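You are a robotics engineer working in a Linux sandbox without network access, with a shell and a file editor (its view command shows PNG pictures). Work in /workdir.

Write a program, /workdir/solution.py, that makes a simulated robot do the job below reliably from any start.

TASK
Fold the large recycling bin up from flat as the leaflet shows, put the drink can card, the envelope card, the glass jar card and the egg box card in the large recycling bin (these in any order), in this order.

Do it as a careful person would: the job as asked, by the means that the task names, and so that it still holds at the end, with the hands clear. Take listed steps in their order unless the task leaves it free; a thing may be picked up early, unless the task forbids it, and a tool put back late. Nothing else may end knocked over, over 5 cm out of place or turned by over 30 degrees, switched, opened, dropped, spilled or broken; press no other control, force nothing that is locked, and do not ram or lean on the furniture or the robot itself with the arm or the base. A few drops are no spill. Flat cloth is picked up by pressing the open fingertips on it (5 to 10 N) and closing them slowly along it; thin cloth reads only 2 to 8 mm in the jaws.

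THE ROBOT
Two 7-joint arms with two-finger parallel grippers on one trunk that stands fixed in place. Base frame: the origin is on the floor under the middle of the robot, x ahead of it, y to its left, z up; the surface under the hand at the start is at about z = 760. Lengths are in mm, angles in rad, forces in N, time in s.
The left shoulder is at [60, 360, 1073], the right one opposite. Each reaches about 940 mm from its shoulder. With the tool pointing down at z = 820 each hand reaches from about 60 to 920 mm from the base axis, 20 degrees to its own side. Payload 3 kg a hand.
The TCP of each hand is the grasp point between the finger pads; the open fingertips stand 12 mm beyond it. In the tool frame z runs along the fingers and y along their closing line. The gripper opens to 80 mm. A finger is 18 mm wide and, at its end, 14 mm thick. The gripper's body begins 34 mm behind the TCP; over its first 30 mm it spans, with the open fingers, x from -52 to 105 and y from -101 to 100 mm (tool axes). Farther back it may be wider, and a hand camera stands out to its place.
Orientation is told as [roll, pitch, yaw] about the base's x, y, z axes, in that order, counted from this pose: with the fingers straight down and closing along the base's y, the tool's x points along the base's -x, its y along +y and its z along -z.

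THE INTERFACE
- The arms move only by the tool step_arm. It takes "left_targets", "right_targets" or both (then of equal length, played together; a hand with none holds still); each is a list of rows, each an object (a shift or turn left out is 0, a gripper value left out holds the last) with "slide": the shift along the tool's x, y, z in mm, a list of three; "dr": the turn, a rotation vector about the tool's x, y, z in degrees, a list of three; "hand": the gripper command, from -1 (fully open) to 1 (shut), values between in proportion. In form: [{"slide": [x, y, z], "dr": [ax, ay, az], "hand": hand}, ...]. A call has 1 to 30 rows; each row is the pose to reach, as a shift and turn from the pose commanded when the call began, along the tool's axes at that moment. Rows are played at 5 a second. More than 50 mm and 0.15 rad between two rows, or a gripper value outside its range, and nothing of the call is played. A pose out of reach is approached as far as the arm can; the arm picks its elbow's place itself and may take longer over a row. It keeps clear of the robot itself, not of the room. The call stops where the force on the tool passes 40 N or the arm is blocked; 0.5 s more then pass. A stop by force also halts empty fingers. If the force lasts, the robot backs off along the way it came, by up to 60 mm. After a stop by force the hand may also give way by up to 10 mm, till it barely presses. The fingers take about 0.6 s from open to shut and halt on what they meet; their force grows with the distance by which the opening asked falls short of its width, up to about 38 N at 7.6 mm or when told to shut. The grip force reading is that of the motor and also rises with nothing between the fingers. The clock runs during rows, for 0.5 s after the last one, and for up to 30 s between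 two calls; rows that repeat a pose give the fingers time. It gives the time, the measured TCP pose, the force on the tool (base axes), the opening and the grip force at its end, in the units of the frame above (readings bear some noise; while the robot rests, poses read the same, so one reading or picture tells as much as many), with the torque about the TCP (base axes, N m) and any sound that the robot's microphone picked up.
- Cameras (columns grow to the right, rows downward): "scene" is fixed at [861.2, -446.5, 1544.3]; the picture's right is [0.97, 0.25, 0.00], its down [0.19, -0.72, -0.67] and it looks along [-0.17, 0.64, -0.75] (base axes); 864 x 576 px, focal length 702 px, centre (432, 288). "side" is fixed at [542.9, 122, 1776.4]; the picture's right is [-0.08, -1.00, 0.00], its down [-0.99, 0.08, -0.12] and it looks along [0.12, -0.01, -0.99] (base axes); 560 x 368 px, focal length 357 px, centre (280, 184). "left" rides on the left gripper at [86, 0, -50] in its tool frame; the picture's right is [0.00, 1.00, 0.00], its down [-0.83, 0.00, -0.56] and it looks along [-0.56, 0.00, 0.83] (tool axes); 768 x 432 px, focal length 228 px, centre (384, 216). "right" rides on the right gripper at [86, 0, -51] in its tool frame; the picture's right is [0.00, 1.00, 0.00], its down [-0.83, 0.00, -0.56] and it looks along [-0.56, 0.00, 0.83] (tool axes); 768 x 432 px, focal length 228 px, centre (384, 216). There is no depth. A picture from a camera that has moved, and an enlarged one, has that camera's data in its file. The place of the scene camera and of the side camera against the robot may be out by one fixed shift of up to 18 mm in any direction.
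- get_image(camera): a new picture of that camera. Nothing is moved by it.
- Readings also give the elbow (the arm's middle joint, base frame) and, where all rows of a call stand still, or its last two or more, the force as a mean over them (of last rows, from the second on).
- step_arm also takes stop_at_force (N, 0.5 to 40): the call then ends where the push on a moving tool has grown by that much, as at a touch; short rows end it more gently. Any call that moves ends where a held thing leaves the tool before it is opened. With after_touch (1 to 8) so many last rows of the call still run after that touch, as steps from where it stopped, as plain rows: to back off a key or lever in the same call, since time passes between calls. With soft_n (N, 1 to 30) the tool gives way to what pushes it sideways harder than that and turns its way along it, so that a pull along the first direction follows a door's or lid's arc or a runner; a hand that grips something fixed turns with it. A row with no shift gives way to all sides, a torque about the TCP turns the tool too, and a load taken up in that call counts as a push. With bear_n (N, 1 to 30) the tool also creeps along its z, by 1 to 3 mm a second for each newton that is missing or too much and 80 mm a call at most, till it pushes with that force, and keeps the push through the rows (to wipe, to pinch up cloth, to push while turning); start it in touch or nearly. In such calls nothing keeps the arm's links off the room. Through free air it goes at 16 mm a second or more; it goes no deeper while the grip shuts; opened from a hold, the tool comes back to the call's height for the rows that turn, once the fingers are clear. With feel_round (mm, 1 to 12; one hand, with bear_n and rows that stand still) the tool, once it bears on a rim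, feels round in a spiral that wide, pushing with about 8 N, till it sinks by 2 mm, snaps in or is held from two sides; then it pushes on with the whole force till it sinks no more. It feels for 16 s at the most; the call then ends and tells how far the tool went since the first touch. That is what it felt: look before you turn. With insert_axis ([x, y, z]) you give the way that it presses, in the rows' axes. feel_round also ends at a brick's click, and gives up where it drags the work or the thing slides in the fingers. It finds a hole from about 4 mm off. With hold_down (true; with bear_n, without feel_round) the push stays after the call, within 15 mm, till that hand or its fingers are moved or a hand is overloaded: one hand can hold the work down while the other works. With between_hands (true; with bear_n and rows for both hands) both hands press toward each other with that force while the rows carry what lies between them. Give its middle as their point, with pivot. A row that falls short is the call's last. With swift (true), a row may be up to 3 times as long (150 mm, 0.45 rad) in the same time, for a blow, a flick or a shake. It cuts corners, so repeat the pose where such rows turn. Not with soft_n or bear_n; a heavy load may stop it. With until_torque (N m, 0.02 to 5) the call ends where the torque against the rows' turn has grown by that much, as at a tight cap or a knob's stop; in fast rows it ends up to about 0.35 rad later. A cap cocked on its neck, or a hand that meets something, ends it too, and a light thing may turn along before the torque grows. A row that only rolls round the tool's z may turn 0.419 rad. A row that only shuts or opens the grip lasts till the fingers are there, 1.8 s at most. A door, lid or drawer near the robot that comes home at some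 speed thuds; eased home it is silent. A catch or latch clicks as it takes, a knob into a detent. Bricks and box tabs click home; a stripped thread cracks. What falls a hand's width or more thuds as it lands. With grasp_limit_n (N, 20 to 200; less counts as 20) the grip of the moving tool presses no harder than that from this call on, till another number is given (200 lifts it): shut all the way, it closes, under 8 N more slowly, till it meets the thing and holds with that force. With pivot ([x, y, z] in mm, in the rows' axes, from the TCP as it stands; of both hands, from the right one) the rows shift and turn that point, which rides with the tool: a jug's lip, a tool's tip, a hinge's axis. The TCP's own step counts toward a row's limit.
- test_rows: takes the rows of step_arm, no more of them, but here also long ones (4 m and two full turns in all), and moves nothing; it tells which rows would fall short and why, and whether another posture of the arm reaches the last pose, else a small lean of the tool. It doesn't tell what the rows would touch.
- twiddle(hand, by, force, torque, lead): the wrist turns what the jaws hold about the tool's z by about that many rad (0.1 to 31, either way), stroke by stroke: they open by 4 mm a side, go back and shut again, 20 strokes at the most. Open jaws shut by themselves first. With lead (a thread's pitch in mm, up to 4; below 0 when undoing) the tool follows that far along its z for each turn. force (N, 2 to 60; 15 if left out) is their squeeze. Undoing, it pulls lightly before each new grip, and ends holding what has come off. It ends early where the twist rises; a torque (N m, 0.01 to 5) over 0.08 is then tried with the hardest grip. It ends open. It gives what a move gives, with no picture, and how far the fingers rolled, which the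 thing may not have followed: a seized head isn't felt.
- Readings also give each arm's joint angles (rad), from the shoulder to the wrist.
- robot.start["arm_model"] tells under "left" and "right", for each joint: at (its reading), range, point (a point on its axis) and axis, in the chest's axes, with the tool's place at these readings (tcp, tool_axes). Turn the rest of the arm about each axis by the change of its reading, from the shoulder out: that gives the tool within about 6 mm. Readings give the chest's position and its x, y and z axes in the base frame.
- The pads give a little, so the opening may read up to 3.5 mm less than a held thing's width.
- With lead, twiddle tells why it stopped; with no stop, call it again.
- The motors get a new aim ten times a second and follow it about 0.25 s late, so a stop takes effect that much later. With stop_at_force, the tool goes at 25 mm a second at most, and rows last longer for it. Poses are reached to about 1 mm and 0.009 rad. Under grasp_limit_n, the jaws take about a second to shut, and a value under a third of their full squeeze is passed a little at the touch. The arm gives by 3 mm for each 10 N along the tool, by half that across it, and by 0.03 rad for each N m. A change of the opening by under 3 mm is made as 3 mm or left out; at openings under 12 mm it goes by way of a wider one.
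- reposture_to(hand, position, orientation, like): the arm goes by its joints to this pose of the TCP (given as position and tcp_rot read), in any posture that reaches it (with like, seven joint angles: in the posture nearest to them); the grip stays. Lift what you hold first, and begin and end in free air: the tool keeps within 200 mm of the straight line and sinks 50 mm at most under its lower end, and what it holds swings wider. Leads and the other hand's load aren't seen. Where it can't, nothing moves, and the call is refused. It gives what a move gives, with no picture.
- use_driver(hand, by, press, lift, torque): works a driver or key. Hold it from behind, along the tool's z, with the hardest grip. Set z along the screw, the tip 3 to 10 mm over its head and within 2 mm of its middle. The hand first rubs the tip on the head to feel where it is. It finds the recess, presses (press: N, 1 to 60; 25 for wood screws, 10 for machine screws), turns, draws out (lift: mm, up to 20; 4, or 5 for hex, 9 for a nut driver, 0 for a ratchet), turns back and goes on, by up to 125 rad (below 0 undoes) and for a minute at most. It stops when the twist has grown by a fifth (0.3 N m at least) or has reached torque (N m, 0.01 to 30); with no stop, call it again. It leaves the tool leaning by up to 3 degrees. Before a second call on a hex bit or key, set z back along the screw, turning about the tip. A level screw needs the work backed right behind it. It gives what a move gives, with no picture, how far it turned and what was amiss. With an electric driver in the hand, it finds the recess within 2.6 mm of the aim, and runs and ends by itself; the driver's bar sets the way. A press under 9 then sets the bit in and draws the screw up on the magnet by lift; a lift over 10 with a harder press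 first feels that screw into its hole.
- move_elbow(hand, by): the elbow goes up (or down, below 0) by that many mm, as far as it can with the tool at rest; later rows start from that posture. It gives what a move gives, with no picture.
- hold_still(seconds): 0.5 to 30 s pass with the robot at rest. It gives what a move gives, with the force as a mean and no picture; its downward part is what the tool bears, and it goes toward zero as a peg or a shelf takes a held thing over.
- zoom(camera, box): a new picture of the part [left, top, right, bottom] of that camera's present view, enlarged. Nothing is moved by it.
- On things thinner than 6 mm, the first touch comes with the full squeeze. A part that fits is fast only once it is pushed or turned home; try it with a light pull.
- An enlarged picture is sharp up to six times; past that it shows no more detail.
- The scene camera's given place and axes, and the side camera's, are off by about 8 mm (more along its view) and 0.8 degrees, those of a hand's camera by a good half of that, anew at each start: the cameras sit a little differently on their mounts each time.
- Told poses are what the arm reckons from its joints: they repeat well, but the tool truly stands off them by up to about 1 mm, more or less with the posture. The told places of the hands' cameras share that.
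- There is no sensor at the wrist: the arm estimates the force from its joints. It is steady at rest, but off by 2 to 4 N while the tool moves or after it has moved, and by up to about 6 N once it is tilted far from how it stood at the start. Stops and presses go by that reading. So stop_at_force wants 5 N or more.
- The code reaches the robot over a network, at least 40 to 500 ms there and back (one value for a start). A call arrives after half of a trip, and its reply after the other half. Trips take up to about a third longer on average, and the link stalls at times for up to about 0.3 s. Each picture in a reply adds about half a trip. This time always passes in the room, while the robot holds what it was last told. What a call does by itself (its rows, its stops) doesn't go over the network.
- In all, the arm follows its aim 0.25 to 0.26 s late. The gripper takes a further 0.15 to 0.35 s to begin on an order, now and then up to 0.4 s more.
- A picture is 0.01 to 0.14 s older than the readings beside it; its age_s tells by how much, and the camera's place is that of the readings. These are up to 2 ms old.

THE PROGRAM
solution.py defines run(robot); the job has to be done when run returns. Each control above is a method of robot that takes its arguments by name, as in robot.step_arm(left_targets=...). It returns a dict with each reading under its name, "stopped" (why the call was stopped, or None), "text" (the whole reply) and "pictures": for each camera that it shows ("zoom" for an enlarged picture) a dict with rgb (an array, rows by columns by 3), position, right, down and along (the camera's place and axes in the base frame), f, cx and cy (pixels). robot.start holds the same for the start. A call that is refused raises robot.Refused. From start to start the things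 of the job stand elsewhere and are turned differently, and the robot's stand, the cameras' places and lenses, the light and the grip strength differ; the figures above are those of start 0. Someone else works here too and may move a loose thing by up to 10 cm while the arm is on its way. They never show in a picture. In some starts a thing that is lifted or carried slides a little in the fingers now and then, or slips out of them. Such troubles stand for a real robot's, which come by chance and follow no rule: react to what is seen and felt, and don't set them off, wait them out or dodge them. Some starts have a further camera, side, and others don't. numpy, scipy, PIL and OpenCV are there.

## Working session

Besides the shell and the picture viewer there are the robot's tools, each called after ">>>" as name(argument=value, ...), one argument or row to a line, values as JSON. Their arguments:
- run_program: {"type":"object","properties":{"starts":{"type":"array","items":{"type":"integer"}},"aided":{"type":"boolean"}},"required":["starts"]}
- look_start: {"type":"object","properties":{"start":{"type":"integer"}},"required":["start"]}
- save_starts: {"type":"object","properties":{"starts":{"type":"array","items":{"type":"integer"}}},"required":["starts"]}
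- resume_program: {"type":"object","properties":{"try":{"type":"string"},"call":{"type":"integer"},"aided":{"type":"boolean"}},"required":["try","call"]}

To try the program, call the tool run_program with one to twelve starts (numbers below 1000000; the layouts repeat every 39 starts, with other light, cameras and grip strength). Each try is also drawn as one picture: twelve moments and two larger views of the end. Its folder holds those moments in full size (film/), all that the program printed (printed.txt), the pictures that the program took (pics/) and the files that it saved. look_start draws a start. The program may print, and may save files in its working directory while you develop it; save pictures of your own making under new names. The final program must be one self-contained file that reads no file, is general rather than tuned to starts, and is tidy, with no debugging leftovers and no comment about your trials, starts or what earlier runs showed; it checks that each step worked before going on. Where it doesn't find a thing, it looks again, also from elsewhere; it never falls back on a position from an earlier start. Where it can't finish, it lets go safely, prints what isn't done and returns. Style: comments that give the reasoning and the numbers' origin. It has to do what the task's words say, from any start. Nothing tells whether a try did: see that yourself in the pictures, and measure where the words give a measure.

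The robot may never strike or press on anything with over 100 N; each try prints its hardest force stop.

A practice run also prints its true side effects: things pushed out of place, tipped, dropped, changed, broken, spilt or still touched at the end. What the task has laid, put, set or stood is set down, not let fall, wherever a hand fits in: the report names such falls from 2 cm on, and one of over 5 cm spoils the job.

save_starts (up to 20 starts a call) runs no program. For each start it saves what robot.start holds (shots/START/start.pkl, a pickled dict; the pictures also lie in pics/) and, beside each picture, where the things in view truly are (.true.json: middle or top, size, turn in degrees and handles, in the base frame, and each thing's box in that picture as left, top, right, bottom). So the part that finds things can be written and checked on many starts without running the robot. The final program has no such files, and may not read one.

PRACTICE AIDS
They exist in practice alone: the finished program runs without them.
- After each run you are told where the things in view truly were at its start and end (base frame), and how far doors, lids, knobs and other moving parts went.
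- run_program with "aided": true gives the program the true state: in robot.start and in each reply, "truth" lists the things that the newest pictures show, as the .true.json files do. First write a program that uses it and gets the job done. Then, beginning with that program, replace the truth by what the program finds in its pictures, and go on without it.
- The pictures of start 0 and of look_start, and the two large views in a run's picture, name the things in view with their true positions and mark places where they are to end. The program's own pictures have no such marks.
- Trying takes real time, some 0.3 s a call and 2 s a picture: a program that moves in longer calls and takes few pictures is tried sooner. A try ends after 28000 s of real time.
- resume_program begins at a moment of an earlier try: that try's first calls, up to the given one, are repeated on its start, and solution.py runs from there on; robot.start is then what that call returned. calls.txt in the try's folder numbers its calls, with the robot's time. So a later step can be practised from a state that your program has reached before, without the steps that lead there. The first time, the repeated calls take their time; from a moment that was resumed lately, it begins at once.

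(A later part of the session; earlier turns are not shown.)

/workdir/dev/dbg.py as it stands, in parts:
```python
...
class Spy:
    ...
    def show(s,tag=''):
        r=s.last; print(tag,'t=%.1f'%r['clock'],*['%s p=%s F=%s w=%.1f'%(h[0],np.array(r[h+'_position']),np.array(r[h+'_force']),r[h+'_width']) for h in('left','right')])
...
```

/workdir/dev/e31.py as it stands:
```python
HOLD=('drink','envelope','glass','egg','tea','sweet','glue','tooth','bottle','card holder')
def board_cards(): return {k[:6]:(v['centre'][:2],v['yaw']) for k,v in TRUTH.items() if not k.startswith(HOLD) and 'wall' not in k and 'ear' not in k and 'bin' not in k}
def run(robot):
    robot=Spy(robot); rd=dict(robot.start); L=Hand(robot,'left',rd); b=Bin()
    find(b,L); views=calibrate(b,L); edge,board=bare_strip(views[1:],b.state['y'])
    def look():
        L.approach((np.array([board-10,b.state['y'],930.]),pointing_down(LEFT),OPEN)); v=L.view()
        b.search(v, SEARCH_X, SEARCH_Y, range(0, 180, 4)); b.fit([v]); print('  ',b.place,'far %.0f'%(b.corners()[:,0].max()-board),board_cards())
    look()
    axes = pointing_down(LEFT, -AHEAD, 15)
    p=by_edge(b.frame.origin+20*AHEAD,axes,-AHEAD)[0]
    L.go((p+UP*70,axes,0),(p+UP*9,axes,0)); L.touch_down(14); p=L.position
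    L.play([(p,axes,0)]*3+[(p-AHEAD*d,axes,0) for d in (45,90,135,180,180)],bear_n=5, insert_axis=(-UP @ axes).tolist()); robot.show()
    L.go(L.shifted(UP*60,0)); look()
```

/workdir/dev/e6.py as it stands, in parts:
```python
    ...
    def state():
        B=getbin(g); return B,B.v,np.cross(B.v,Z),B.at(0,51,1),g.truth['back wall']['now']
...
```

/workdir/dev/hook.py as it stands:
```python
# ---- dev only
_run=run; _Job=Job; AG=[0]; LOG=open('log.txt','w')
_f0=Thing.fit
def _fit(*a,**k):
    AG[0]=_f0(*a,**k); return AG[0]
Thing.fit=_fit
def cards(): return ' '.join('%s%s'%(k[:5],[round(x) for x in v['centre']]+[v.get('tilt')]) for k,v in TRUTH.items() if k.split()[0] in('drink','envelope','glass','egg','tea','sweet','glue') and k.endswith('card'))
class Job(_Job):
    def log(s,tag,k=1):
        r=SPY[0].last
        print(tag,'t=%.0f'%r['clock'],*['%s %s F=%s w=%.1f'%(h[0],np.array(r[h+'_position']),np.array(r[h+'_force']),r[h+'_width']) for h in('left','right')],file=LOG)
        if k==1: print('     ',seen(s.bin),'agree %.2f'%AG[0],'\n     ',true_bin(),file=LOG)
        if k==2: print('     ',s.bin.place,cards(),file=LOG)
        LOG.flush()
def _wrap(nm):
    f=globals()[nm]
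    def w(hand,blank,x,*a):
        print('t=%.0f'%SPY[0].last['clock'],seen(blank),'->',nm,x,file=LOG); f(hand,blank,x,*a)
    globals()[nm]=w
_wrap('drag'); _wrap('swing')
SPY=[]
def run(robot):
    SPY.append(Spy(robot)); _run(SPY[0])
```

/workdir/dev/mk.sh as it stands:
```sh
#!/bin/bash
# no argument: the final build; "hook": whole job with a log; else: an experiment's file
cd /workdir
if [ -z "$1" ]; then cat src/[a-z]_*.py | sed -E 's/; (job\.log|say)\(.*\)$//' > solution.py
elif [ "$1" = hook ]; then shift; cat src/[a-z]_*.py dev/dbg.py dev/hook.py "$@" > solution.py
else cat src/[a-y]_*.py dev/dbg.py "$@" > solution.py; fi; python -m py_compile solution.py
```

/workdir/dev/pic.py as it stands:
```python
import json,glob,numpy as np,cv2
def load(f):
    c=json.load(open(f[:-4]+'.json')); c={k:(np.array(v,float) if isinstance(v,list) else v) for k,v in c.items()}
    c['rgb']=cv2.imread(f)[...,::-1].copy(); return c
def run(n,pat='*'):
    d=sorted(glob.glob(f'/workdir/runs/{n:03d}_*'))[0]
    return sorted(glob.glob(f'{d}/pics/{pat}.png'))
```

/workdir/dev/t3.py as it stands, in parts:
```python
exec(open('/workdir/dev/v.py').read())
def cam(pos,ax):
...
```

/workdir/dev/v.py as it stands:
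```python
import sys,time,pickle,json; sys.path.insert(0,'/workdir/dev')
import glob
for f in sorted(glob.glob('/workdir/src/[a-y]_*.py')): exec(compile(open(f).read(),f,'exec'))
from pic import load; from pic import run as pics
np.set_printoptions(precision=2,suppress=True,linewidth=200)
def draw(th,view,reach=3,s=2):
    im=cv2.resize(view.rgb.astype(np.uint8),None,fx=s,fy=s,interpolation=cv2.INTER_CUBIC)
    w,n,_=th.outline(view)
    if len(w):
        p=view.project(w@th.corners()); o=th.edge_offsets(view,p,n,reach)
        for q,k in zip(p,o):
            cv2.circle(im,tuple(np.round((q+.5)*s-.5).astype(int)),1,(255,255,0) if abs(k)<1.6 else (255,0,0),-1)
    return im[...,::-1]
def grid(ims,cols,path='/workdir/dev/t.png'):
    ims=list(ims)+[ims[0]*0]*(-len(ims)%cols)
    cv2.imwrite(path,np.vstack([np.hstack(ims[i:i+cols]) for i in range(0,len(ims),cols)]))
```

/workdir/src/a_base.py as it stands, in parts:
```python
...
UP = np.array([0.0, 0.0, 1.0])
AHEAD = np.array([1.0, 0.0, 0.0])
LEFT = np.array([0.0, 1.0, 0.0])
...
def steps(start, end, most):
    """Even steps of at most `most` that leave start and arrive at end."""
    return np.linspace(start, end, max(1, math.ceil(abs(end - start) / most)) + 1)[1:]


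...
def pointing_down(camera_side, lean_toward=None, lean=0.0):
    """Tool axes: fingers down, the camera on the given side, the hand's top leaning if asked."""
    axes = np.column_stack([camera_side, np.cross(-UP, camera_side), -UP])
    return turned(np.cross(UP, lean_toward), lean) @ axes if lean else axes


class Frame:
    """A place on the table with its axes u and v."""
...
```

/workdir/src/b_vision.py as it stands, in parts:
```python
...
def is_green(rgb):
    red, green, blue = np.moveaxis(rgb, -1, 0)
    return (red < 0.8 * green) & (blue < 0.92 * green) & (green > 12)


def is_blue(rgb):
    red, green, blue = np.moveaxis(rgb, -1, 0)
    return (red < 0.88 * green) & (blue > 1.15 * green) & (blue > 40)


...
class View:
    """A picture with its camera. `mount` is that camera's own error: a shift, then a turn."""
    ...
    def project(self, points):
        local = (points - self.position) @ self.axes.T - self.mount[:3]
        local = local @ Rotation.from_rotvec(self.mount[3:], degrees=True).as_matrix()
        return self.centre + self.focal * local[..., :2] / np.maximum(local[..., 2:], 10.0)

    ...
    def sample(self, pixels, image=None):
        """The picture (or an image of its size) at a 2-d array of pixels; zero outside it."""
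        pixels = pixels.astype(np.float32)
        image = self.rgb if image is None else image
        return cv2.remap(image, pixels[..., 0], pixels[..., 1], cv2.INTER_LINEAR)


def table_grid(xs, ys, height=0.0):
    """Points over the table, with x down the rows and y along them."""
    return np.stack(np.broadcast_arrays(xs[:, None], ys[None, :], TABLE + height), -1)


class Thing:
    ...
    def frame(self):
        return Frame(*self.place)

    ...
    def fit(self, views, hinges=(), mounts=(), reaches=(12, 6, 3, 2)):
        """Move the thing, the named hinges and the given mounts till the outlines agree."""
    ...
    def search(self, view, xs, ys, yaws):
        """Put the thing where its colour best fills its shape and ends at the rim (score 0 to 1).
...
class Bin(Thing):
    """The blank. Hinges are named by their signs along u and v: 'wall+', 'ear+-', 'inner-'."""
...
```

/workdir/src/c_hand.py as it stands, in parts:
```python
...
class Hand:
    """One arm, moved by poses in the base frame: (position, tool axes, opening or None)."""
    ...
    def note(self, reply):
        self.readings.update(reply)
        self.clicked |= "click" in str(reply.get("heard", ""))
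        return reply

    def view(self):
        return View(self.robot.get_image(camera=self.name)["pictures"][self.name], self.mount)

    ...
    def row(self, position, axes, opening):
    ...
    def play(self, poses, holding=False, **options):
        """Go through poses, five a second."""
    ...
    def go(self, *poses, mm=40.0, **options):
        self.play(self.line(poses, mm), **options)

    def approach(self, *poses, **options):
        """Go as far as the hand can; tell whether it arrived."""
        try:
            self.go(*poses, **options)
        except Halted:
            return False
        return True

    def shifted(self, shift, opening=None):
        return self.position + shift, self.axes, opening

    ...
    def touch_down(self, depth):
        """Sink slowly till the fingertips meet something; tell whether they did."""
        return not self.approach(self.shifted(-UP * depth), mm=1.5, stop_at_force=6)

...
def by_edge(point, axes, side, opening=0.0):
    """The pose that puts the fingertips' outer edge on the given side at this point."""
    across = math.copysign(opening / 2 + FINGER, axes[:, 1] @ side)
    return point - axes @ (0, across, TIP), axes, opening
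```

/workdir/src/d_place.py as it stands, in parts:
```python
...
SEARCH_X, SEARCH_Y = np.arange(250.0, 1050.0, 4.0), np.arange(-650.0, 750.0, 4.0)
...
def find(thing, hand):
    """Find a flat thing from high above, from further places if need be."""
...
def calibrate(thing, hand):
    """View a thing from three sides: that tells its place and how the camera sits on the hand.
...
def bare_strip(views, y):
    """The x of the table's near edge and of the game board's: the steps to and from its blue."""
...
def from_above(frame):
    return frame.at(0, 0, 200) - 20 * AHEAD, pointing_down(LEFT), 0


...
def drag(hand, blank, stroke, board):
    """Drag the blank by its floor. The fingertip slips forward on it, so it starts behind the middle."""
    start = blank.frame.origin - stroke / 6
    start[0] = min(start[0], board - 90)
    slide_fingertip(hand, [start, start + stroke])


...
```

>>> run_program(
  starts=[25,37],
  aided=true,
)

```text
start 25: the program ran to its end; ended at 30 s after 16 calls; force stops 0; side effects: none; picture: runs/051_start25/film.png
truly, at the start (base frame, mm): large recycling bin middle [599.0, 113.0, 763.0], turned -43.0 degrees; drink can card middle [507.0, -195.0, 786.0], turned 8.0 degrees; large recycling bin top [602.0, 116.0, 764.0], turned -43.0 degrees; envelope card middle [598.0, -181.0, 786.0], turned 8.0 degrees; glass jar card middle [521.0, -136.0, 786.0], turned 8.0 degrees; egg box card middle [612.0, -123.0, 786.0], turned 8.0 degrees; tea bag card middle [552.0, -188.0, 786.0], turned 8.0 degrees; card holder middle [571.0, -157.0, 769.0], turned 8.0 degrees; glue tube card middle [567.0, -129.0, 786.0], turned 8.0 degrees; sweet wrapper card middle [643.0, -175.0, 786.0], turned 8.0 degrees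; large recycling bin back wall middle [653.0, 171.0, 763.0], turned to 0.0 degrees (shut 90.0, open 0.0); large recycling bin left back ear middle [582.0, 235.0, 762.0], turned to -0.0 degrees (shut 90.0, open 0.0); large recycling bin right back ear middle [722.0, 105.0, 764.0], turned to 0.0 degrees (shut 90.0, open 0.0); banana peel card middle [745.0, 125.0, 762.0], turned -59.0 degrees; large recycling bin left outer wall middle [522.0, 184.0, 762.0], turned to 0.2 degrees (shut 90.0, open 0.0); large recycling bin right outer wall middle [676.0, 42.0, 764.0], turned to 0.1 degrees (shut 90.0, open 0.0)
truly, at the end (base frame, mm): large recycling bin middle [442.0, 110.0, 761.0], turned -41.0 degrees; drink can card middle [507.0, -195.0, 786.0], turned 8.0 degrees; large recycling bin top [445.0, 113.0, 762.0], turned -41.0 degrees; envelope card middle [598.0, -181.0, 786.0], turned 8.0 degrees; glass jar card middle [521.0, -136.0, 786.0], turned 8.0 degrees; egg box card middle [612.0, -123.0, 786.0], turned 8.0 degrees; banana peel card middle [737.0, 127.0, 762.0], turned -65.0 degrees; cracked cup card middle [775.0, 55.0, 762.0], turned -89.0 degrees; light bulb card middle [713.0, -11.0, 762.0], turned -48.0 degrees; large recycling bin right back ear middle [565.0, 106.0, 761.0], turned to 0.4 degrees (shut 90.0, open 0.0); large recycling bin right inner wall middle [567.0, 1.0, 761.0], turned to 0.0 degrees (shut 90.0, open 0.0); large recycling bin right wall top middle [544.0, 21.0, 761.0], turned to 0.0 degrees (shut 90.0, open 0.0); tea bag card middle [552.0, -188.0, 786.0], turned 8.0 degrees; large recycling bin right outer wall middle [521.0, 42.0, 761.0], turned to 0.1 degrees (shut 90.0, open 0.0); toothbrush card middle [835.0, -5.0,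 762.0], turned -99.0 degrees; large recycling bin back wall middle [495.0, 170.0, 761.0], turned to 0.4 degrees (shut 90.0, open 0.0)
truly, parts that move: large recycling bin back wall turns from 90 (shut) to 0 (open) degrees: 0 at the start, 0 to 2.9 on the way, 0.4 at the end; large recycling bin left back ear turns from 90 (shut) to 0 (open) degrees: -0 at the start, -0 to 0.2 on the way, 0.2 at the end; large recycling bin right back ear turns from 90 (shut) to 0 (open) degrees: 0 at the start, 0 to 2 on the way, 0.4 at the end; large recycling bin left outer wall turns from 90 (shut) to 0 (open) degrees: 0.2 at the start, 0 to 0.2 on the way, -0 at the end; large recycling bin right outer wall turns from 90 (shut) to 0 (open) degrees: 0.1 at the start, 0.1 to 1.8 on the way, 0.1 at the end; large recycling bin left inner wall turns from 90 (shut) to 0 (open) degrees: 0 at the start, 0 to 0 on the way, 0 at the end; large recycling bin left wall top turns from 90 (shut) to 0 (open) degrees: 0.1 at the start, -0.1 to 0.1 on the way, -0.1 at the end; large recycling bin left front ear turns from 90 (shut) to 0 (open) degrees: 0.3 at the start, 0.2 to 0.3 on the way, 0.2 at the end
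   [600.  111.4 137.2] far 72 {'banana': ([745.0, 125.0], -59.0), 'cracke': ([775.0, 55.0], -89.0), 'light ': ([740.0, -15.0], -57.0)}
 t=25.7 l p=[450.9 112.4 776.4] F=[ 2.5 -2.   9.8] w=0.0 r p=[ 515.8 -299.9 1003.6] F=[ 0.1  2.2 -0.7] w=80.0
   [442.9 109.2 139.3] far -81 {'banana': ([737.0, 127.0], -65.0), 'cracke': ([775.0, 55.0], -89.0), 'light ': ([713.0, -11.0], -48.0)}

start 37: the program ran to its end; ended at 24 s after 16 calls; force stops 0; side effects: none; picture: runs/051_start37/film.png
truly, at the start (base frame, mm): large recycling bin middle [573.0, 141.0, 763.0], turned 163.0 degrees; drink can card middle [434.0, -154.0, 786.0], turned -5.0 degrees; large recycling bin top [572.0, 137.0, 764.0], turned 163.0 degrees; envelope card middle [525.0, -162.0, 786.0], turned -5.0 degrees; glass jar card middle [461.0, -101.0, 786.0], turned -5.0 degrees; egg box card middle [553.0, -108.0, 786.0], turned -5.0 degrees; large recycling bin right front ear middle [505.0, 244.0, 761.0], turned to 0.2 degrees (shut 90.0, open 0.0); large recycling bin front wall middle [597.0, 217.0, 762.0], turned to 0.0 degrees (shut 90.0, open 0.0); large recycling bin right outer wall middle [473.0, 172.0, 762.0], turned to 0.2 degrees (shut 90.0, open 0.0); sweet wrapper card middle [571.0, -166.0, 786.0], turned -5.0 degrees; large recycling bin right wall top middle [444.0, 182.0, 761.0], turned to 0.1 degrees (shut 90.0, open 0.0); large recycling bin right inner wall middle [415.0, 191.0, 761.0], turned to 0.1 degrees (shut 90.0, open 0.0); tea bag card middle [480.0, -158.0, 786.0], turned -5.0 degrees; glue tube card middle [507.0, -104.0, 786.0], turned -5.0 degrees; large recycling bin right back ear middle [458.0, 95.0, 762.0], turned to -0.0 degrees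 (shut 90.0, open 0.0); large recycling bin left front ear middle [687.0, 187.0, 763.0], turned to -0.0 degrees (shut 90.0, open 0.0)
truly, at the end (base frame, mm): large recycling bin middle [475.0, 140.0, 761.0], turned 161.0 degrees; drink can card middle [434.0, -154.0, 786.0], turned -5.0 degrees; large recycling bin top [473.0, 136.0, 762.0], turned 161.0 degrees; envelope card middle [525.0, -162.0, 786.0], turned -5.0 degrees; glass jar card middle [461.0, -101.0, 786.0], turned -5.0 degrees; egg box card middle [553.0, -108.0, 786.0], turned -5.0 degrees; large recycling bin left inner wall middle [631.0, 86.0, 763.0], turned to 0.2 degrees (shut 90.0, open 0.0); banana peel card middle [668.0, 51.0, 761.0], turned -71.0 degrees; large recycling bin left wall top middle [602.0, 96.0, 762.0], turned to 0.4 degrees (shut 90.0, open 0.0); large recycling bin left front ear middle [590.0, 182.0, 761.0], turned to 0.5 degrees (shut 90.0, open 0.0); cracked cup card middle [775.0, 55.0, 762.0], turned -89.0 degrees; large recycling bin left outer wall middle [573.0, 106.0, 762.0], turned to 1.2 degrees (shut 90.0, open 0.0); light bulb card middle [740.0, -15.0, 762.0], turned -57.0 degrees; large recycling bin left back ear middle [539.0, 35.0, 761.0], turned to 0.7 degrees (shut 90.0, open 0.0); large recycling bin front wall middle [501.0, 215.0, 761.0], turned to 0.2 degrees (shut 90.0, open 0.0); toothbrush card middle [835.0, -5.0, 762.0], turned -99.0 degrees
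truly, parts that move: large recycling bin right front ear turns from 90 (shut) to 0 (open) degrees: 0.2 at the start, 0.2 to 0.6 on the way, 0.5 at the end; large recycling bin front wall turns from 90 (shut) to 0 (open) degrees: 0 at the start, 0 to 0.2 on the way, 0.2 at the end; large recycling bin right outer wall turns from 90 (shut) to 0 (open) degrees: 0.2 at the start, 0 to 0.5 on the way, 0 at the end; large recycling bin right wall top turns from 90 (shut) to 0 (open) degrees: 0.1 at the start, -0.1 to 0.1 on the way, -0.1 at the end; large recycling bin right inner wall turns from 90 (shut) to 0 (open) degrees: 0.1 at the start, -0.1 to 0.1 on the way, -0.1 at the end; large recycling bin right back ear turns from 90 (shut) to 0 (open) degrees: -0 at the start, -0 to 0.3 on the way, 0.3 at the end; large recycling bin left front ear turns from 90 (shut) to 0 (open) degrees: -0 at the start, -0 to 0.5 on the way, 0.5 at the end; large recycling bin back wall turns from 90 (shut) to 0 (open) degrees: -0 at the start, -0 to 0.2 on the way, 0.2 at the end
   [573.3 141.1 162.6] far 71 {'banana': ([677.0, 49.0], -80.0), 'cracke': ([775.0, 55.0], -89.0), 'light ': ([740.0, -15.0], -57.0)}
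 t=20.8 l p=[424.8 142.3 776.8] F=[ 1.6 -0.7  4.5] w=0.0 r p=[ 605.8 -231.5 1046.4] F=[1.9 0.3 0.9] w=79.9
   [474.7 140.2 161. ] far -28 {'banana': ([668.0, 51.0], -71.0), 'cracke': ([775.0, 55.0], -89.0), 'light ': ([740.0, -15.0], -57.0)}
```

```bash
cd /workdir; python - <<'E'
exec(open('dev/v.py').read())
ims=[]
for s in range(39):
    T={}
    for f in glob.glob(f'shots/{s}/pics/*true.json'):
        for t in json.load(open(f))['things']:
            if 'top' not in t: T[t['name']]=t
    x,y,_=T['large recycling bin']['centre']
    best=None
    for cam in ('scene','left','side'):
        fs=glob.glob(f'shots/{s}/pics/*{cam}.png')
        if not fs: continue
        v=View(load(fs[0]),np.zeros(6))
        im=v.sample(v.project(table_grid(np.arange(x+290,x-110,-2.0),np.arange(y+260,y-260,-2.6))))
        sc=is_green(im).mean()+is_blue(im).mean()+(im.min(-1)>110).mean()*0.7-(0.05 if cam=='side' else 0)
        if best is None or sc>best[0]: best=(sc,im)
    im=best[1].astype(np.uint8)[...,::-1].copy(); cv2.putText(im,str(s),(2,195),0,0.6,(0,0,255),2); ims.append(im)
grid(ims,8)
E
```

```text
(no output)
```

View /workdir/dev/t.png

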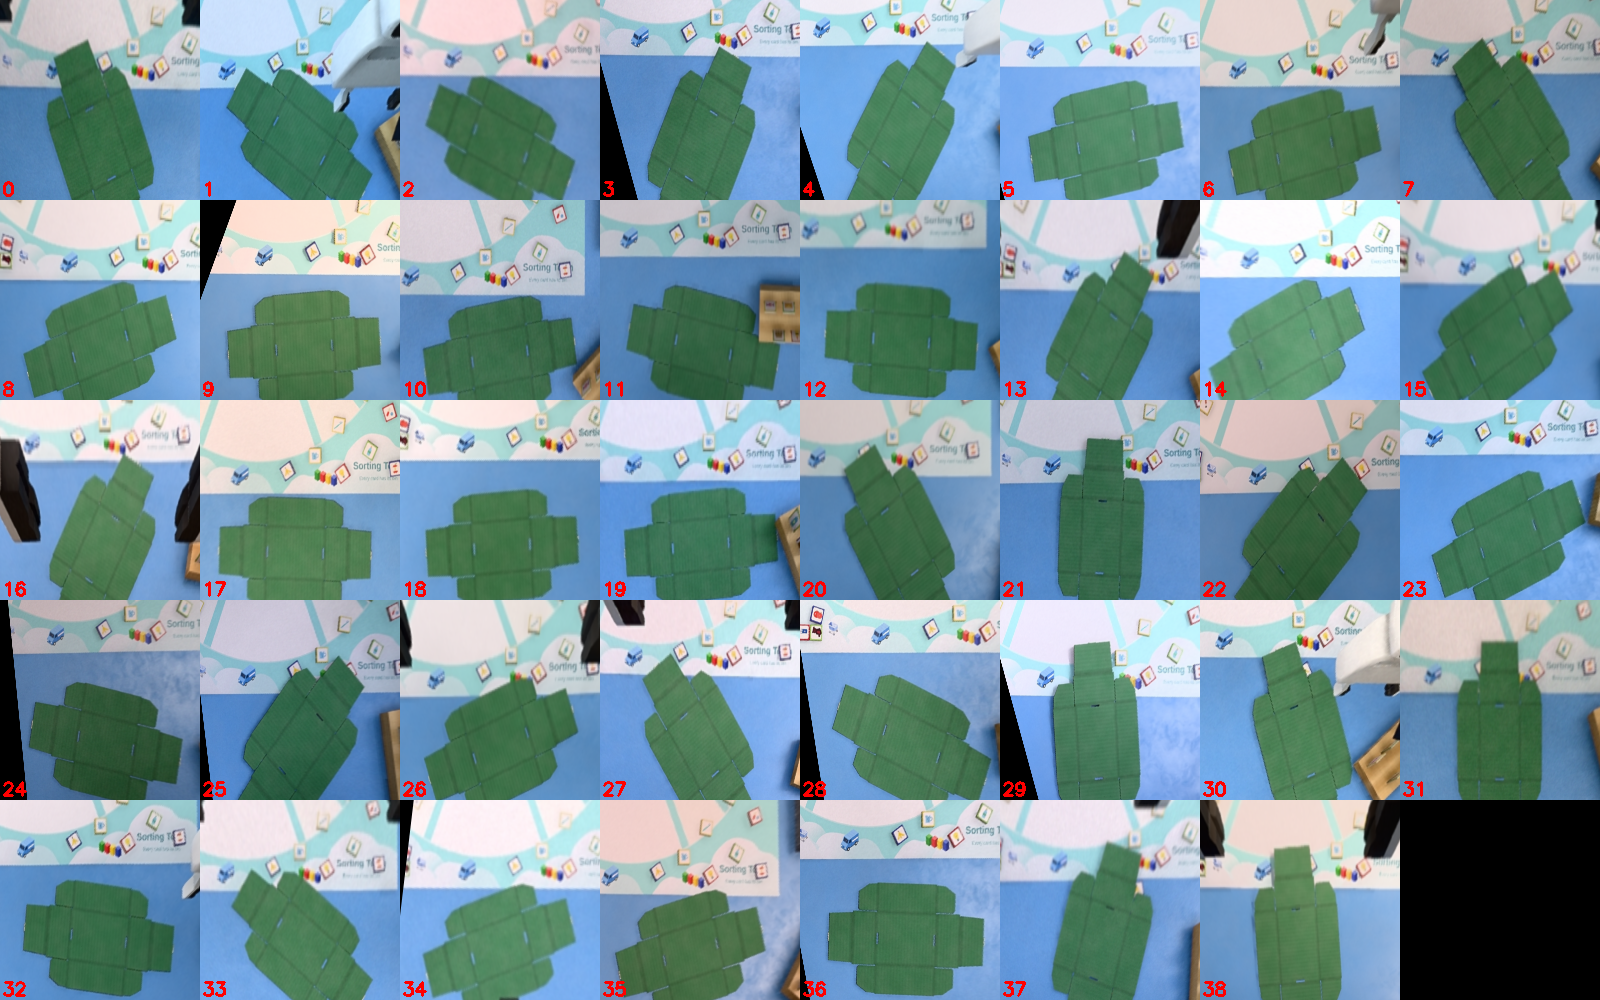

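```bash
cd /workdir; python - <<'E'
s=open('dev/e31.py').read()
i=s.index("    L.play([(p,axes,0)]*3")
s=s[:i]+'''    robot.show()
    L.play([(p-UP*1.5,axes,0)]*2); robot.show()
    p=L.position-UP*0; D=b.state['x']-edge-55; print('D',D,'edge',edge,board)
    rows=[L.row(p-UP*1.5-AHEAD*D*k,axes,0) for k in (0,0.5,1,1)]
    L.note(robot.step_arm(left_targets=rows,swift=True)); robot.show()
    L.go(L.shifted(UP*60,0)); look()
'''
open('dev/e32.py','w').write(s)
E
dev/mk.sh dev/e32.py
```

```text
(no output)
```

>>> run_program(
  starts=[25,37,29],
  aided=true,
)

```text
start 25: the program ran to its end; ended at 29 s after 17 calls; force stops 1, the hardest at 40 N; side effects: none; picture: runs/052_start25/film.png
truly, at the start (base frame, mm): large recycling bin middle [599.0, 113.0, 763.0], turned -43.0 degrees; drink can card middle [507.0, -195.0, 786.0], turned 8.0 degrees; large recycling bin top [602.0, 116.0, 764.0], turned -43.0 degrees; envelope card middle [598.0, -181.0, 786.0], turned 8.0 degrees; glass jar card middle [521.0, -136.0, 786.0], turned 8.0 degrees; egg box card middle [612.0, -123.0, 786.0], turned 8.0 degrees; tea bag card middle [552.0, -188.0, 786.0], turned 8.0 degrees; card holder middle [571.0, -157.0, 769.0], turned 8.0 degrees; glue tube card middle [567.0, -129.0, 786.0], turned 8.0 degrees; sweet wrapper card middle [643.0, -175.0, 786.0], turned 8.0 degrees; large recycling bin back wall middle [653.0, 171.0, 763.0], turned to 0.0 degrees (shut 90.0, open 0.0); large recycling bin left back ear middle [582.0, 235.0, 762.0], turned to -0.0 degrees (shut 90.0, open 0.0); large recycling bin right back ear middle [722.0, 105.0, 764.0], turned to 0.0 degrees (shut 90.0, open 0.0); banana peel card middle [745.0,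 125.0, 762.0], turned -59.0 degrees; large recycling bin left outer wall middle [522.0, 184.0, 762.0], turned to 0.2 degrees (shut 90.0, open 0.0); large recycling bin right outer wall middle [676.0, 42.0, 764.0], turned to 0.1 degrees (shut 90.0, open 0.0)
truly, at the end (base frame, mm): large recycling bin middle [473.0, 108.0, 761.0], turned -41.0 degrees; drink can card middle [507.0, -195.0, 786.0], turned 8.0 degrees; large recycling bin top [475.0, 111.0, 762.0], turned -41.0 degrees; envelope card middle [598.0, -181.0, 786.0], turned 8.0 degrees; glass jar card middle [521.0, -136.0, 786.0], turned 8.0 degrees; egg box card middle [612.0, -123.0, 786.0], turned 8.0 degrees; banana peel card middle [744.0, 125.0, 762.0], turned -68.0 degrees; large recycling bin right back ear middle [596.0, 104.0, 762.0], turned to 1.0 degrees (shut 90.0, open 0.0); cracked cup card middle [775.0, 55.0, 762.0], turned -89.0 degrees; light bulb card middle [724.0, -15.0, 762.0], turned -41.0 degrees; large recycling bin right inner wall middle [597.0, -1.0, 761.0], turned to 0.0 degrees (shut 90.0, open 0.0); large recycling bin right wall top middle [574.0, 19.0, 761.0], turned to 0.0 degrees (shut 90.0, open 0.0); large recycling bin right outer wall middle [551.0, 39.0, 761.0], turned to 0.0 degrees (shut 90.0, open 0.0); large recycling bin back wall middle [525.0, 168.0, 761.0], turned to 0.9 degrees (shut 90.0, open 0.0); tea bag card middle [552.0, -188.0, 786.0], turned 8.0 degrees; toothbrush card middle [835.0, -5.0, 762.0], turned -99.0 degrees
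truly, parts that move: large recycling bin back wall turns from 90 (shut) to 0 (open) degrees: 0 at the start, 0 to 2.9 on the way, 0.9 at the end; large recycling bin left back ear turns from 90 (shut) to 0 (open) degrees: -0 at the start, -0 to 0.4 on the way, 0.4 at the end; large recycling bin right back ear turns from 90 (shut) to 0 (open) degrees: 0 at the start, 0 to 2 on the way, 1 at the end; large recycling bin left outer wall turns from 90 (shut) to 0 (open) degrees: 0.2 at the start, 0.1 to 0.3 on the way, 0.1 at the end; large recycling bin right outer wall turns from 90 (shut) to 0 (open) degrees: 0.1 at the start, 0 to 1.8 on the way, 0 at the end; large recycling bin left inner wall turns from 90 (shut) to 0 (open) degrees: 0 at the start, 0 to 0 on the way, 0 at the end; large recycling bin left wall top turns from 90 (shut) to 0 (open) degrees: 0.1 at the start, 0.1 to 0.1 on the way, 0.1 at the end; large recycling bin left front ear turns from 90 (shut) to 0 (open) degrees: 0.3 at the start, 0.3 to 0.6 on the way, 0.6 at the end
   [599.9 111.4 137.2] far 72 {'banana': ([745.0, 125.0], -59.0), 'cracke': ([775.0, 55.0], -89.0), 'light ': ([740.0, -15.0], -57.0)}
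 t=21.5 l p=[630.5 112.4 777.4] F=[ 0.1 -0.5  2. ] w=0.0 r p=[ 515.8 -299.8 1003.8] F=[-1.2  0.8 -1.3] w=80.0
 t=22.8 l p=[630.4 112.3 777.1] F=[-0.2 -1.5  5.6] w=0.0 r p=[ 515.7 -299.8 1003.8] F=[-1.   0.9 -1.1] w=80.0
D 162.88367737842827 edge 382.0 700.0
  [STOP t=24 stopped in row 4 (left hand): the force on the tool passed its limit at 40 N (th]
 t=24.5 l p=[499.1 111.1 778.1] F=[ 1.9 -1.9  3.9] w=4.2 r p=[ 516.1 -299.8 1003.3] F=[ 0.3  2.5 -2. ] w=80.0
   [472.8 107.7 139.2] far -52 {'banana': ([744.0, 125.0], -68.0), 'cracke': ([775.0, 55.0], -89.0), 'light ': ([724.0, -15.0], -41.0)}

start 37: the program ran to its end; ended at 23 s after 17 calls; force stops 1, the hardest at 40 N; side effects: none; picture: runs/052_start37/film.png
truly, at the start (base frame, mm): large recycling bin middle [573.0, 141.0, 763.0], turned 163.0 degrees; drink can card middle [434.0, -154.0, 786.0], turned -5.0 degrees; large recycling bin top [572.0, 137.0, 764.0], turned 163.0 degrees; envelope card middle [525.0, -162.0, 786.0], turned -5.0 degrees; glass jar card middle [461.0, -101.0, 786.0], turned -5.0 degrees; egg box card middle [553.0, -108.0, 786.0], turned -5.0 degrees; large recycling bin right front ear middle [505.0, 244.0, 761.0], turned to 0.2 degrees (shut 90.0, open 0.0); large recycling bin front wall middle [597.0, 217.0, 762.0], turned to 0.0 degrees (shut 90.0, open 0.0); large recycling bin right outer wall middle [473.0, 172.0, 762.0], turned to 0.2 degrees (shut 90.0, open 0.0); sweet wrapper card middle [571.0, -166.0, 786.0], turned -5.0 degrees; large recycling bin right wall top middle [444.0, 182.0, 761.0], turned to 0.1 degrees (shut 90.0, open 0.0); large recycling bin right inner wall middle [415.0, 191.0, 761.0], turned to 0.1 degrees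 (shut 90.0, open 0.0); tea bag card middle [480.0, -158.0, 786.0], turned -5.0 degrees; glue tube card middle [507.0, -104.0, 786.0], turned -5.0 degrees; large recycling bin right back ear middle [458.0, 95.0, 762.0], turned to -0.0 degrees (shut 90.0, open 0.0); large recycling bin left front ear middle [687.0, 187.0, 763.0], turned to -0.0 degrees (shut 90.0, open 0.0)
truly, at the end (base frame, mm): large recycling bin middle [474.0, 139.0, 761.0], turned 159.0 degrees; drink can card middle [434.0, -154.0, 786.0], turned -5.0 degrees; large recycling bin top [473.0, 136.0, 762.0], turned 159.0 degrees; envelope card middle [525.0, -162.0, 786.0], turned -5.0 degrees; glass jar card middle [461.0, -101.0, 786.0], turned -5.0 degrees; egg box card middle [553.0, -108.0, 786.0], turned -5.0 degrees; large recycling bin left inner wall middle [628.0, 80.0, 763.0], turned to 0.5 degrees (shut 90.0, open 0.0); banana peel card middle [667.0, 51.0, 761.0], turned -66.0 degrees; large recycling bin left wall top middle [600.0, 91.0, 762.0], turned to 0.5 degrees (shut 90.0, open 0.0); large recycling bin left front ear middle [591.0, 178.0, 761.0], turned to 0.5 degrees (shut 90.0, open 0.0); cracked cup card middle [775.0, 55.0, 762.0], turned -89.0 degrees; large recycling bin left outer wall middle [572.0, 102.0, 761.0], turned to 1.0 degrees (shut 90.0, open 0.0); light bulb card middle [740.0, -15.0, 762.0], turned -57.0 degrees; large recycling bin left back ear middle [535.0, 32.0, 761.0], turned to 0.7 degrees (shut 90.0, open 0.0); large recycling bin front wall middle [503.0, 214.0, 761.0], turned to 0.5 degrees (shut 90.0, open 0.0); toothbrush card middle [835.0, -5.0, 762.0], turned -99.0 degrees
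truly, parts that move: large recycling bin right front ear turns from 90 (shut) to 0 (open) degrees: 0.2 at the start, 0.2 to 0.7 on the way, 0.6 at the end; large recycling bin front wall turns from 90 (shut) to 0 (open) degrees: 0 at the start, 0 to 0.5 on the way, 0.5 at the end; large recycling bin right outer wall turns from 90 (shut) to 0 (open) degrees: 0.2 at the start, 0 to 0.5 on the way, 0 at the end; large recycling bin right wall top turns from 90 (shut) to 0 (open) degrees: 0.1 at the start, 0.1 to 0.1 on the way, 0.1 at the end; large recycling bin right inner wall turns from 90 (shut) to 0 (open) degrees: 0.1 at the start, 0.1 to 0.1 on the way, 0.1 at the end; large recycling bin right back ear turns from 90 (shut) to 0 (open) degrees: -0 at the start, -0 to 0.3 on the way, 0.3 at the end; large recycling bin left front ear turns from 90 (shut) to 0 (open) degrees: -0 at the start, -0 to 0.5 on the way, 0.5 at the end; large recycling bin back wall turns from 90 (shut) to 0 (open) degrees: -0 at the start, -0 to 0.4 on the way, 0.4 at the end
   [573.4 140.7 162.7] far 71 {'banana': ([677.0, 49.0], -80.0), 'cracke': ([775.0, 55.0], -89.0), 'light ': ([740.0, -15.0], -57.0)}
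 t=17.3 l p=[604.5 141.2 776.5] F=[0.8 0.6 2.6] w=0.0 r p=[ 605.8 -231.5 1046.4] F=[0.9 1.7 0. ] w=79.9
 t=18.3 l p=[604.5 141.2 776.2] F=[0.4 1.  5.3] w=0.0 r p=[ 605.7 -231.6 1046.5] F=[ 0.8  1.5 -0.2] w=79.9
D 138.44536638048976 edge 380.0 700.0
  [STOP t=20 stopped in row 4 (left hand): the force on the tool passed its limit at 40 N (th]
 t=19.7 l p=[498.4 139.7 778.5] F=[3.  0.2 5.4] w=9.7 r p=[ 605.8 -232.1 1045.4] F=[0.4 0.7 0.3] w=79.9
   [474.3 139.1 159.1] far -29 {'banana': ([667.0, 51.0], -66.0), 'cracke': ([775.0, 55.0], -89.0), 'light ': ([740.0, -15.0], -57.0)}

start 29: the program ran to its end; ended at 32 s after 17 calls; force stops 1, the hardest at 40 N; side effects: none; picture: runs/052_start29/film.png
truly, at the start (base frame, mm): large recycling bin middle [659.0, 117.0, 762.0], turned -175.0 degrees; drink can card middle [575.0, -252.0, 786.0], turned -95.0 degrees; large recycling bin top [659.0, 113.0, 763.0], turned -175.0 degrees; envelope card middle [568.0, -344.0, 786.0], turned -95.0 degrees; glass jar card middle [629.0, -280.0, 786.0], turned -95.0 degrees; egg box card middle [622.0, -371.0, 786.0], turned -95.0 degrees; tea bag card middle [571.0, -298.0, 786.0], turned -95.0 degrees; sweet wrapper card middle [564.0, -390.0, 786.0], turned -95.0 degrees; glue tube card middle [625.0, -325.0, 786.0], turned -95.0 degrees; card holder middle [598.0, -323.0, 769.0], turned -95.0 degrees; large recycling bin right inner wall middle [494.0, 102.0, 761.0], turned to 0.1 degrees (shut 90.0, open 0.0); large recycling bin right wall top middle [524.0, 105.0, 761.0], turned to 0.2 degrees (shut 90.0, open 0.0); large recycling bin right outer wall middle [555.0, 108.0, 761.0], turned to 0.6 degrees (shut 90.0, open 0.0); large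 recycling bin right back ear middle [570.0, 31.0, 761.0], turned to 0.2 degrees (shut 90.0, open 0.0); large recycling bin right front ear middle [557.0, 186.0, 761.0], turned to 0.2 degrees (shut 90.0, open 0.0); large recycling bin back wall middle [666.0, 37.0, 762.0], turned to -0.0 degrees (shut 90.0, open 0.0)
truly, at the end (base frame, mm): large recycling bin middle [579.0, 114.0, 761.0], turned -174.0 degrees; drink can card middle [575.0, -252.0, 786.0], turned -95.0 degrees; large recycling bin top [579.0, 110.0, 762.0], turned -174.0 degrees; envelope card middle [568.0, -344.0, 786.0], turned -95.0 degrees; glass jar card middle [629.0, -280.0, 786.0], turned -95.0 degrees; egg box card middle [622.0, -371.0, 786.0], turned -95.0 degrees; large recycling bin left inner wall middle [743.0, 131.0, 764.0], turned to 0.2 degrees (shut 90.0, open 0.0); large recycling bin left wall top middle [713.0, 128.0, 763.0], turned to 0.3 degrees (shut 90.0, open 0.0); banana peel card middle [771.0, 128.0, 762.0], turned -55.0 degrees; large recycling bin left outer wall middle [683.0, 125.0, 762.0], turned to 1.5 degrees (shut 90.0, open 0.0); large recycling bin left back ear middle [681.0, 46.0, 762.0], turned to 0.9 degrees (shut 90.0, open 0.0); cracked cup card middle [825.0, 55.0, 762.0], turned -89.0 degrees; large recycling bin left front ear middle [666.0, 201.0, 761.0], turned to 0.9 degrees (shut 90.0, open 0.0); light bulb card middle [790.0, -15.0, 762.0], turned -57.0 degrees; large recycling bin back wall middle [587.0, 35.0, 761.0], turned to 0.4 degrees (shut 90.0, open 0.0); large recycling bin front wall middle [571.0, 194.0, 761.0], turned to 0.3 degrees (shut 90.0, open 0.0)
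truly, parts that move: large recycling bin right inner wall turns from 90 (shut) to 0 (open) degrees: 0.1 at the start, 0.1 to 0.1 on the way, 0.1 at the end; large recycling bin right wall top turns from 90 (shut) to 0 (open) degrees: 0.2 at the start, 0.2 to 0.2 on the way, 0.2 at the end; large recycling bin right outer wall turns from 90 (shut) to 0 (open) degrees: 0.6 at the start, 0.1 to 0.6 on the way, 0.1 at the end; large recycling bin right back ear turns from 90 (shut) to 0 (open) degrees: 0.2 at the start, 0.2 to 0.6 on the way, 0.6 at the end; large recycling bin right front ear turns from 90 (shut) to 0 (open) degrees: 0.2 at the start, 0.2 to 0.4 on the way, 0.4 at the end; large recycling bin back wall turns from 90 (shut) to 0 (open) degrees: -0 at the start, -0 to 0.4 on the way, 0.4 at the end; large recycling bin front wall turns from 90 (shut) to 0 (open) degrees: -0 at the start, -0 to 0.3 on the way, 0.3 at the end; large recycling bin left front ear turns from 90 (shut) to 0 (open) degrees: -0 at the start, -0 to 0.9 on the way, 0.9 at the end
   [661.2 116.6   4.9] far 107 {'cracke': ([825.0, 55.0], -89.0), 'light ': ([790.0, -15.0], -57.0)}
 t=24.6 l p=[692.  116.9 777.3] F=[ 0.  -2.5  0.5] w=0.0 r p=[ 472.  -307.  1024.1] F=[-0.4 -0.6  1.2] w=80.1
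 t=26.0 l p=[692.  116.9 777. ] F=[-0.8 -2.   3.1] w=0.0 r p=[ 471.9 -307.  1024.1] F=[-0.4 -0.6  1.3] w=80.1
D 175.161785597537 edge 431.0 750.0
  [STOP t=28 stopped in row 4 (left hand): the force on the tool passed its limit at 40 N (th]
 t=27.6 l p=[604.4 115.4 778.6] F=[ 2.1 -2.3  2.2] w=5.1 r p=[ 472.9 -307.6 1023.9] F=[ 1.6 -1.4  0.2] w=80.1
   [580.7 114.2   5.6] far 27 {'banana': ([771.0, 128.0], -55.0), 'cracke': ([825.0, 55.0], -89.0), 'light ': ([790.0, -15.0], -57.0)}
```

```bash
cd /workdir; cat > dev/e33.py <<'E'
def run(robot):
    robot=Spy(robot); rd=dict(robot.start); L=Hand(robot,'left',rd); b=Bin()
    find(b,L); views=calibrate(b,L); edge,board=bare_strip(views[1:],b.state['y']); print(edge,board)
    def look():
        L.approach(from_above(Frame(edge+130,b.state['y'],0))); v=L.view()
        b.search(v, SEARCH_X, SEARCH_Y, range(0, 180, 4)); b.fit([v]); return b.place
    axes = pointing_down(LEFT, -AHEAD, 15)
    for sp,F,lift in ((48,5,0),(48,10,0),(48,15,0),(36,6,0),(36,12,0),(48,8,1),(48,8,-1)):
        a=look()
        d=edge+190-a[0]
        if abs(d)>12: drag(L,b,AHEAD*d*1.1,board); a=look()
        p=by_edge(b.frame.origin+20*AHEAD,axes,-AHEAD)[0]
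        L.go((p+UP*70,axes,0),(p+UP*9,axes,0)); L.touch_down(14); p=L.position
        S=steps(0,144,sp)
        try: L.play([(p,axes,0)]*4+[(p-AHEAD*d+UP*lift*3*(d<140),axes,0) for d in S],bear_n=F, insert_axis=(-UP @ axes).tolist())
        except Halted as e: print(e)
        q=L.position; f=rd['left_force']
        L.go(L.shifted(UP*60,0)); c=look(); print(sp,F,lift,'hand',q-p,f,'blank',c-a)
E
dev/mk.sh dev/e33.py
```

```text
(no output)
```

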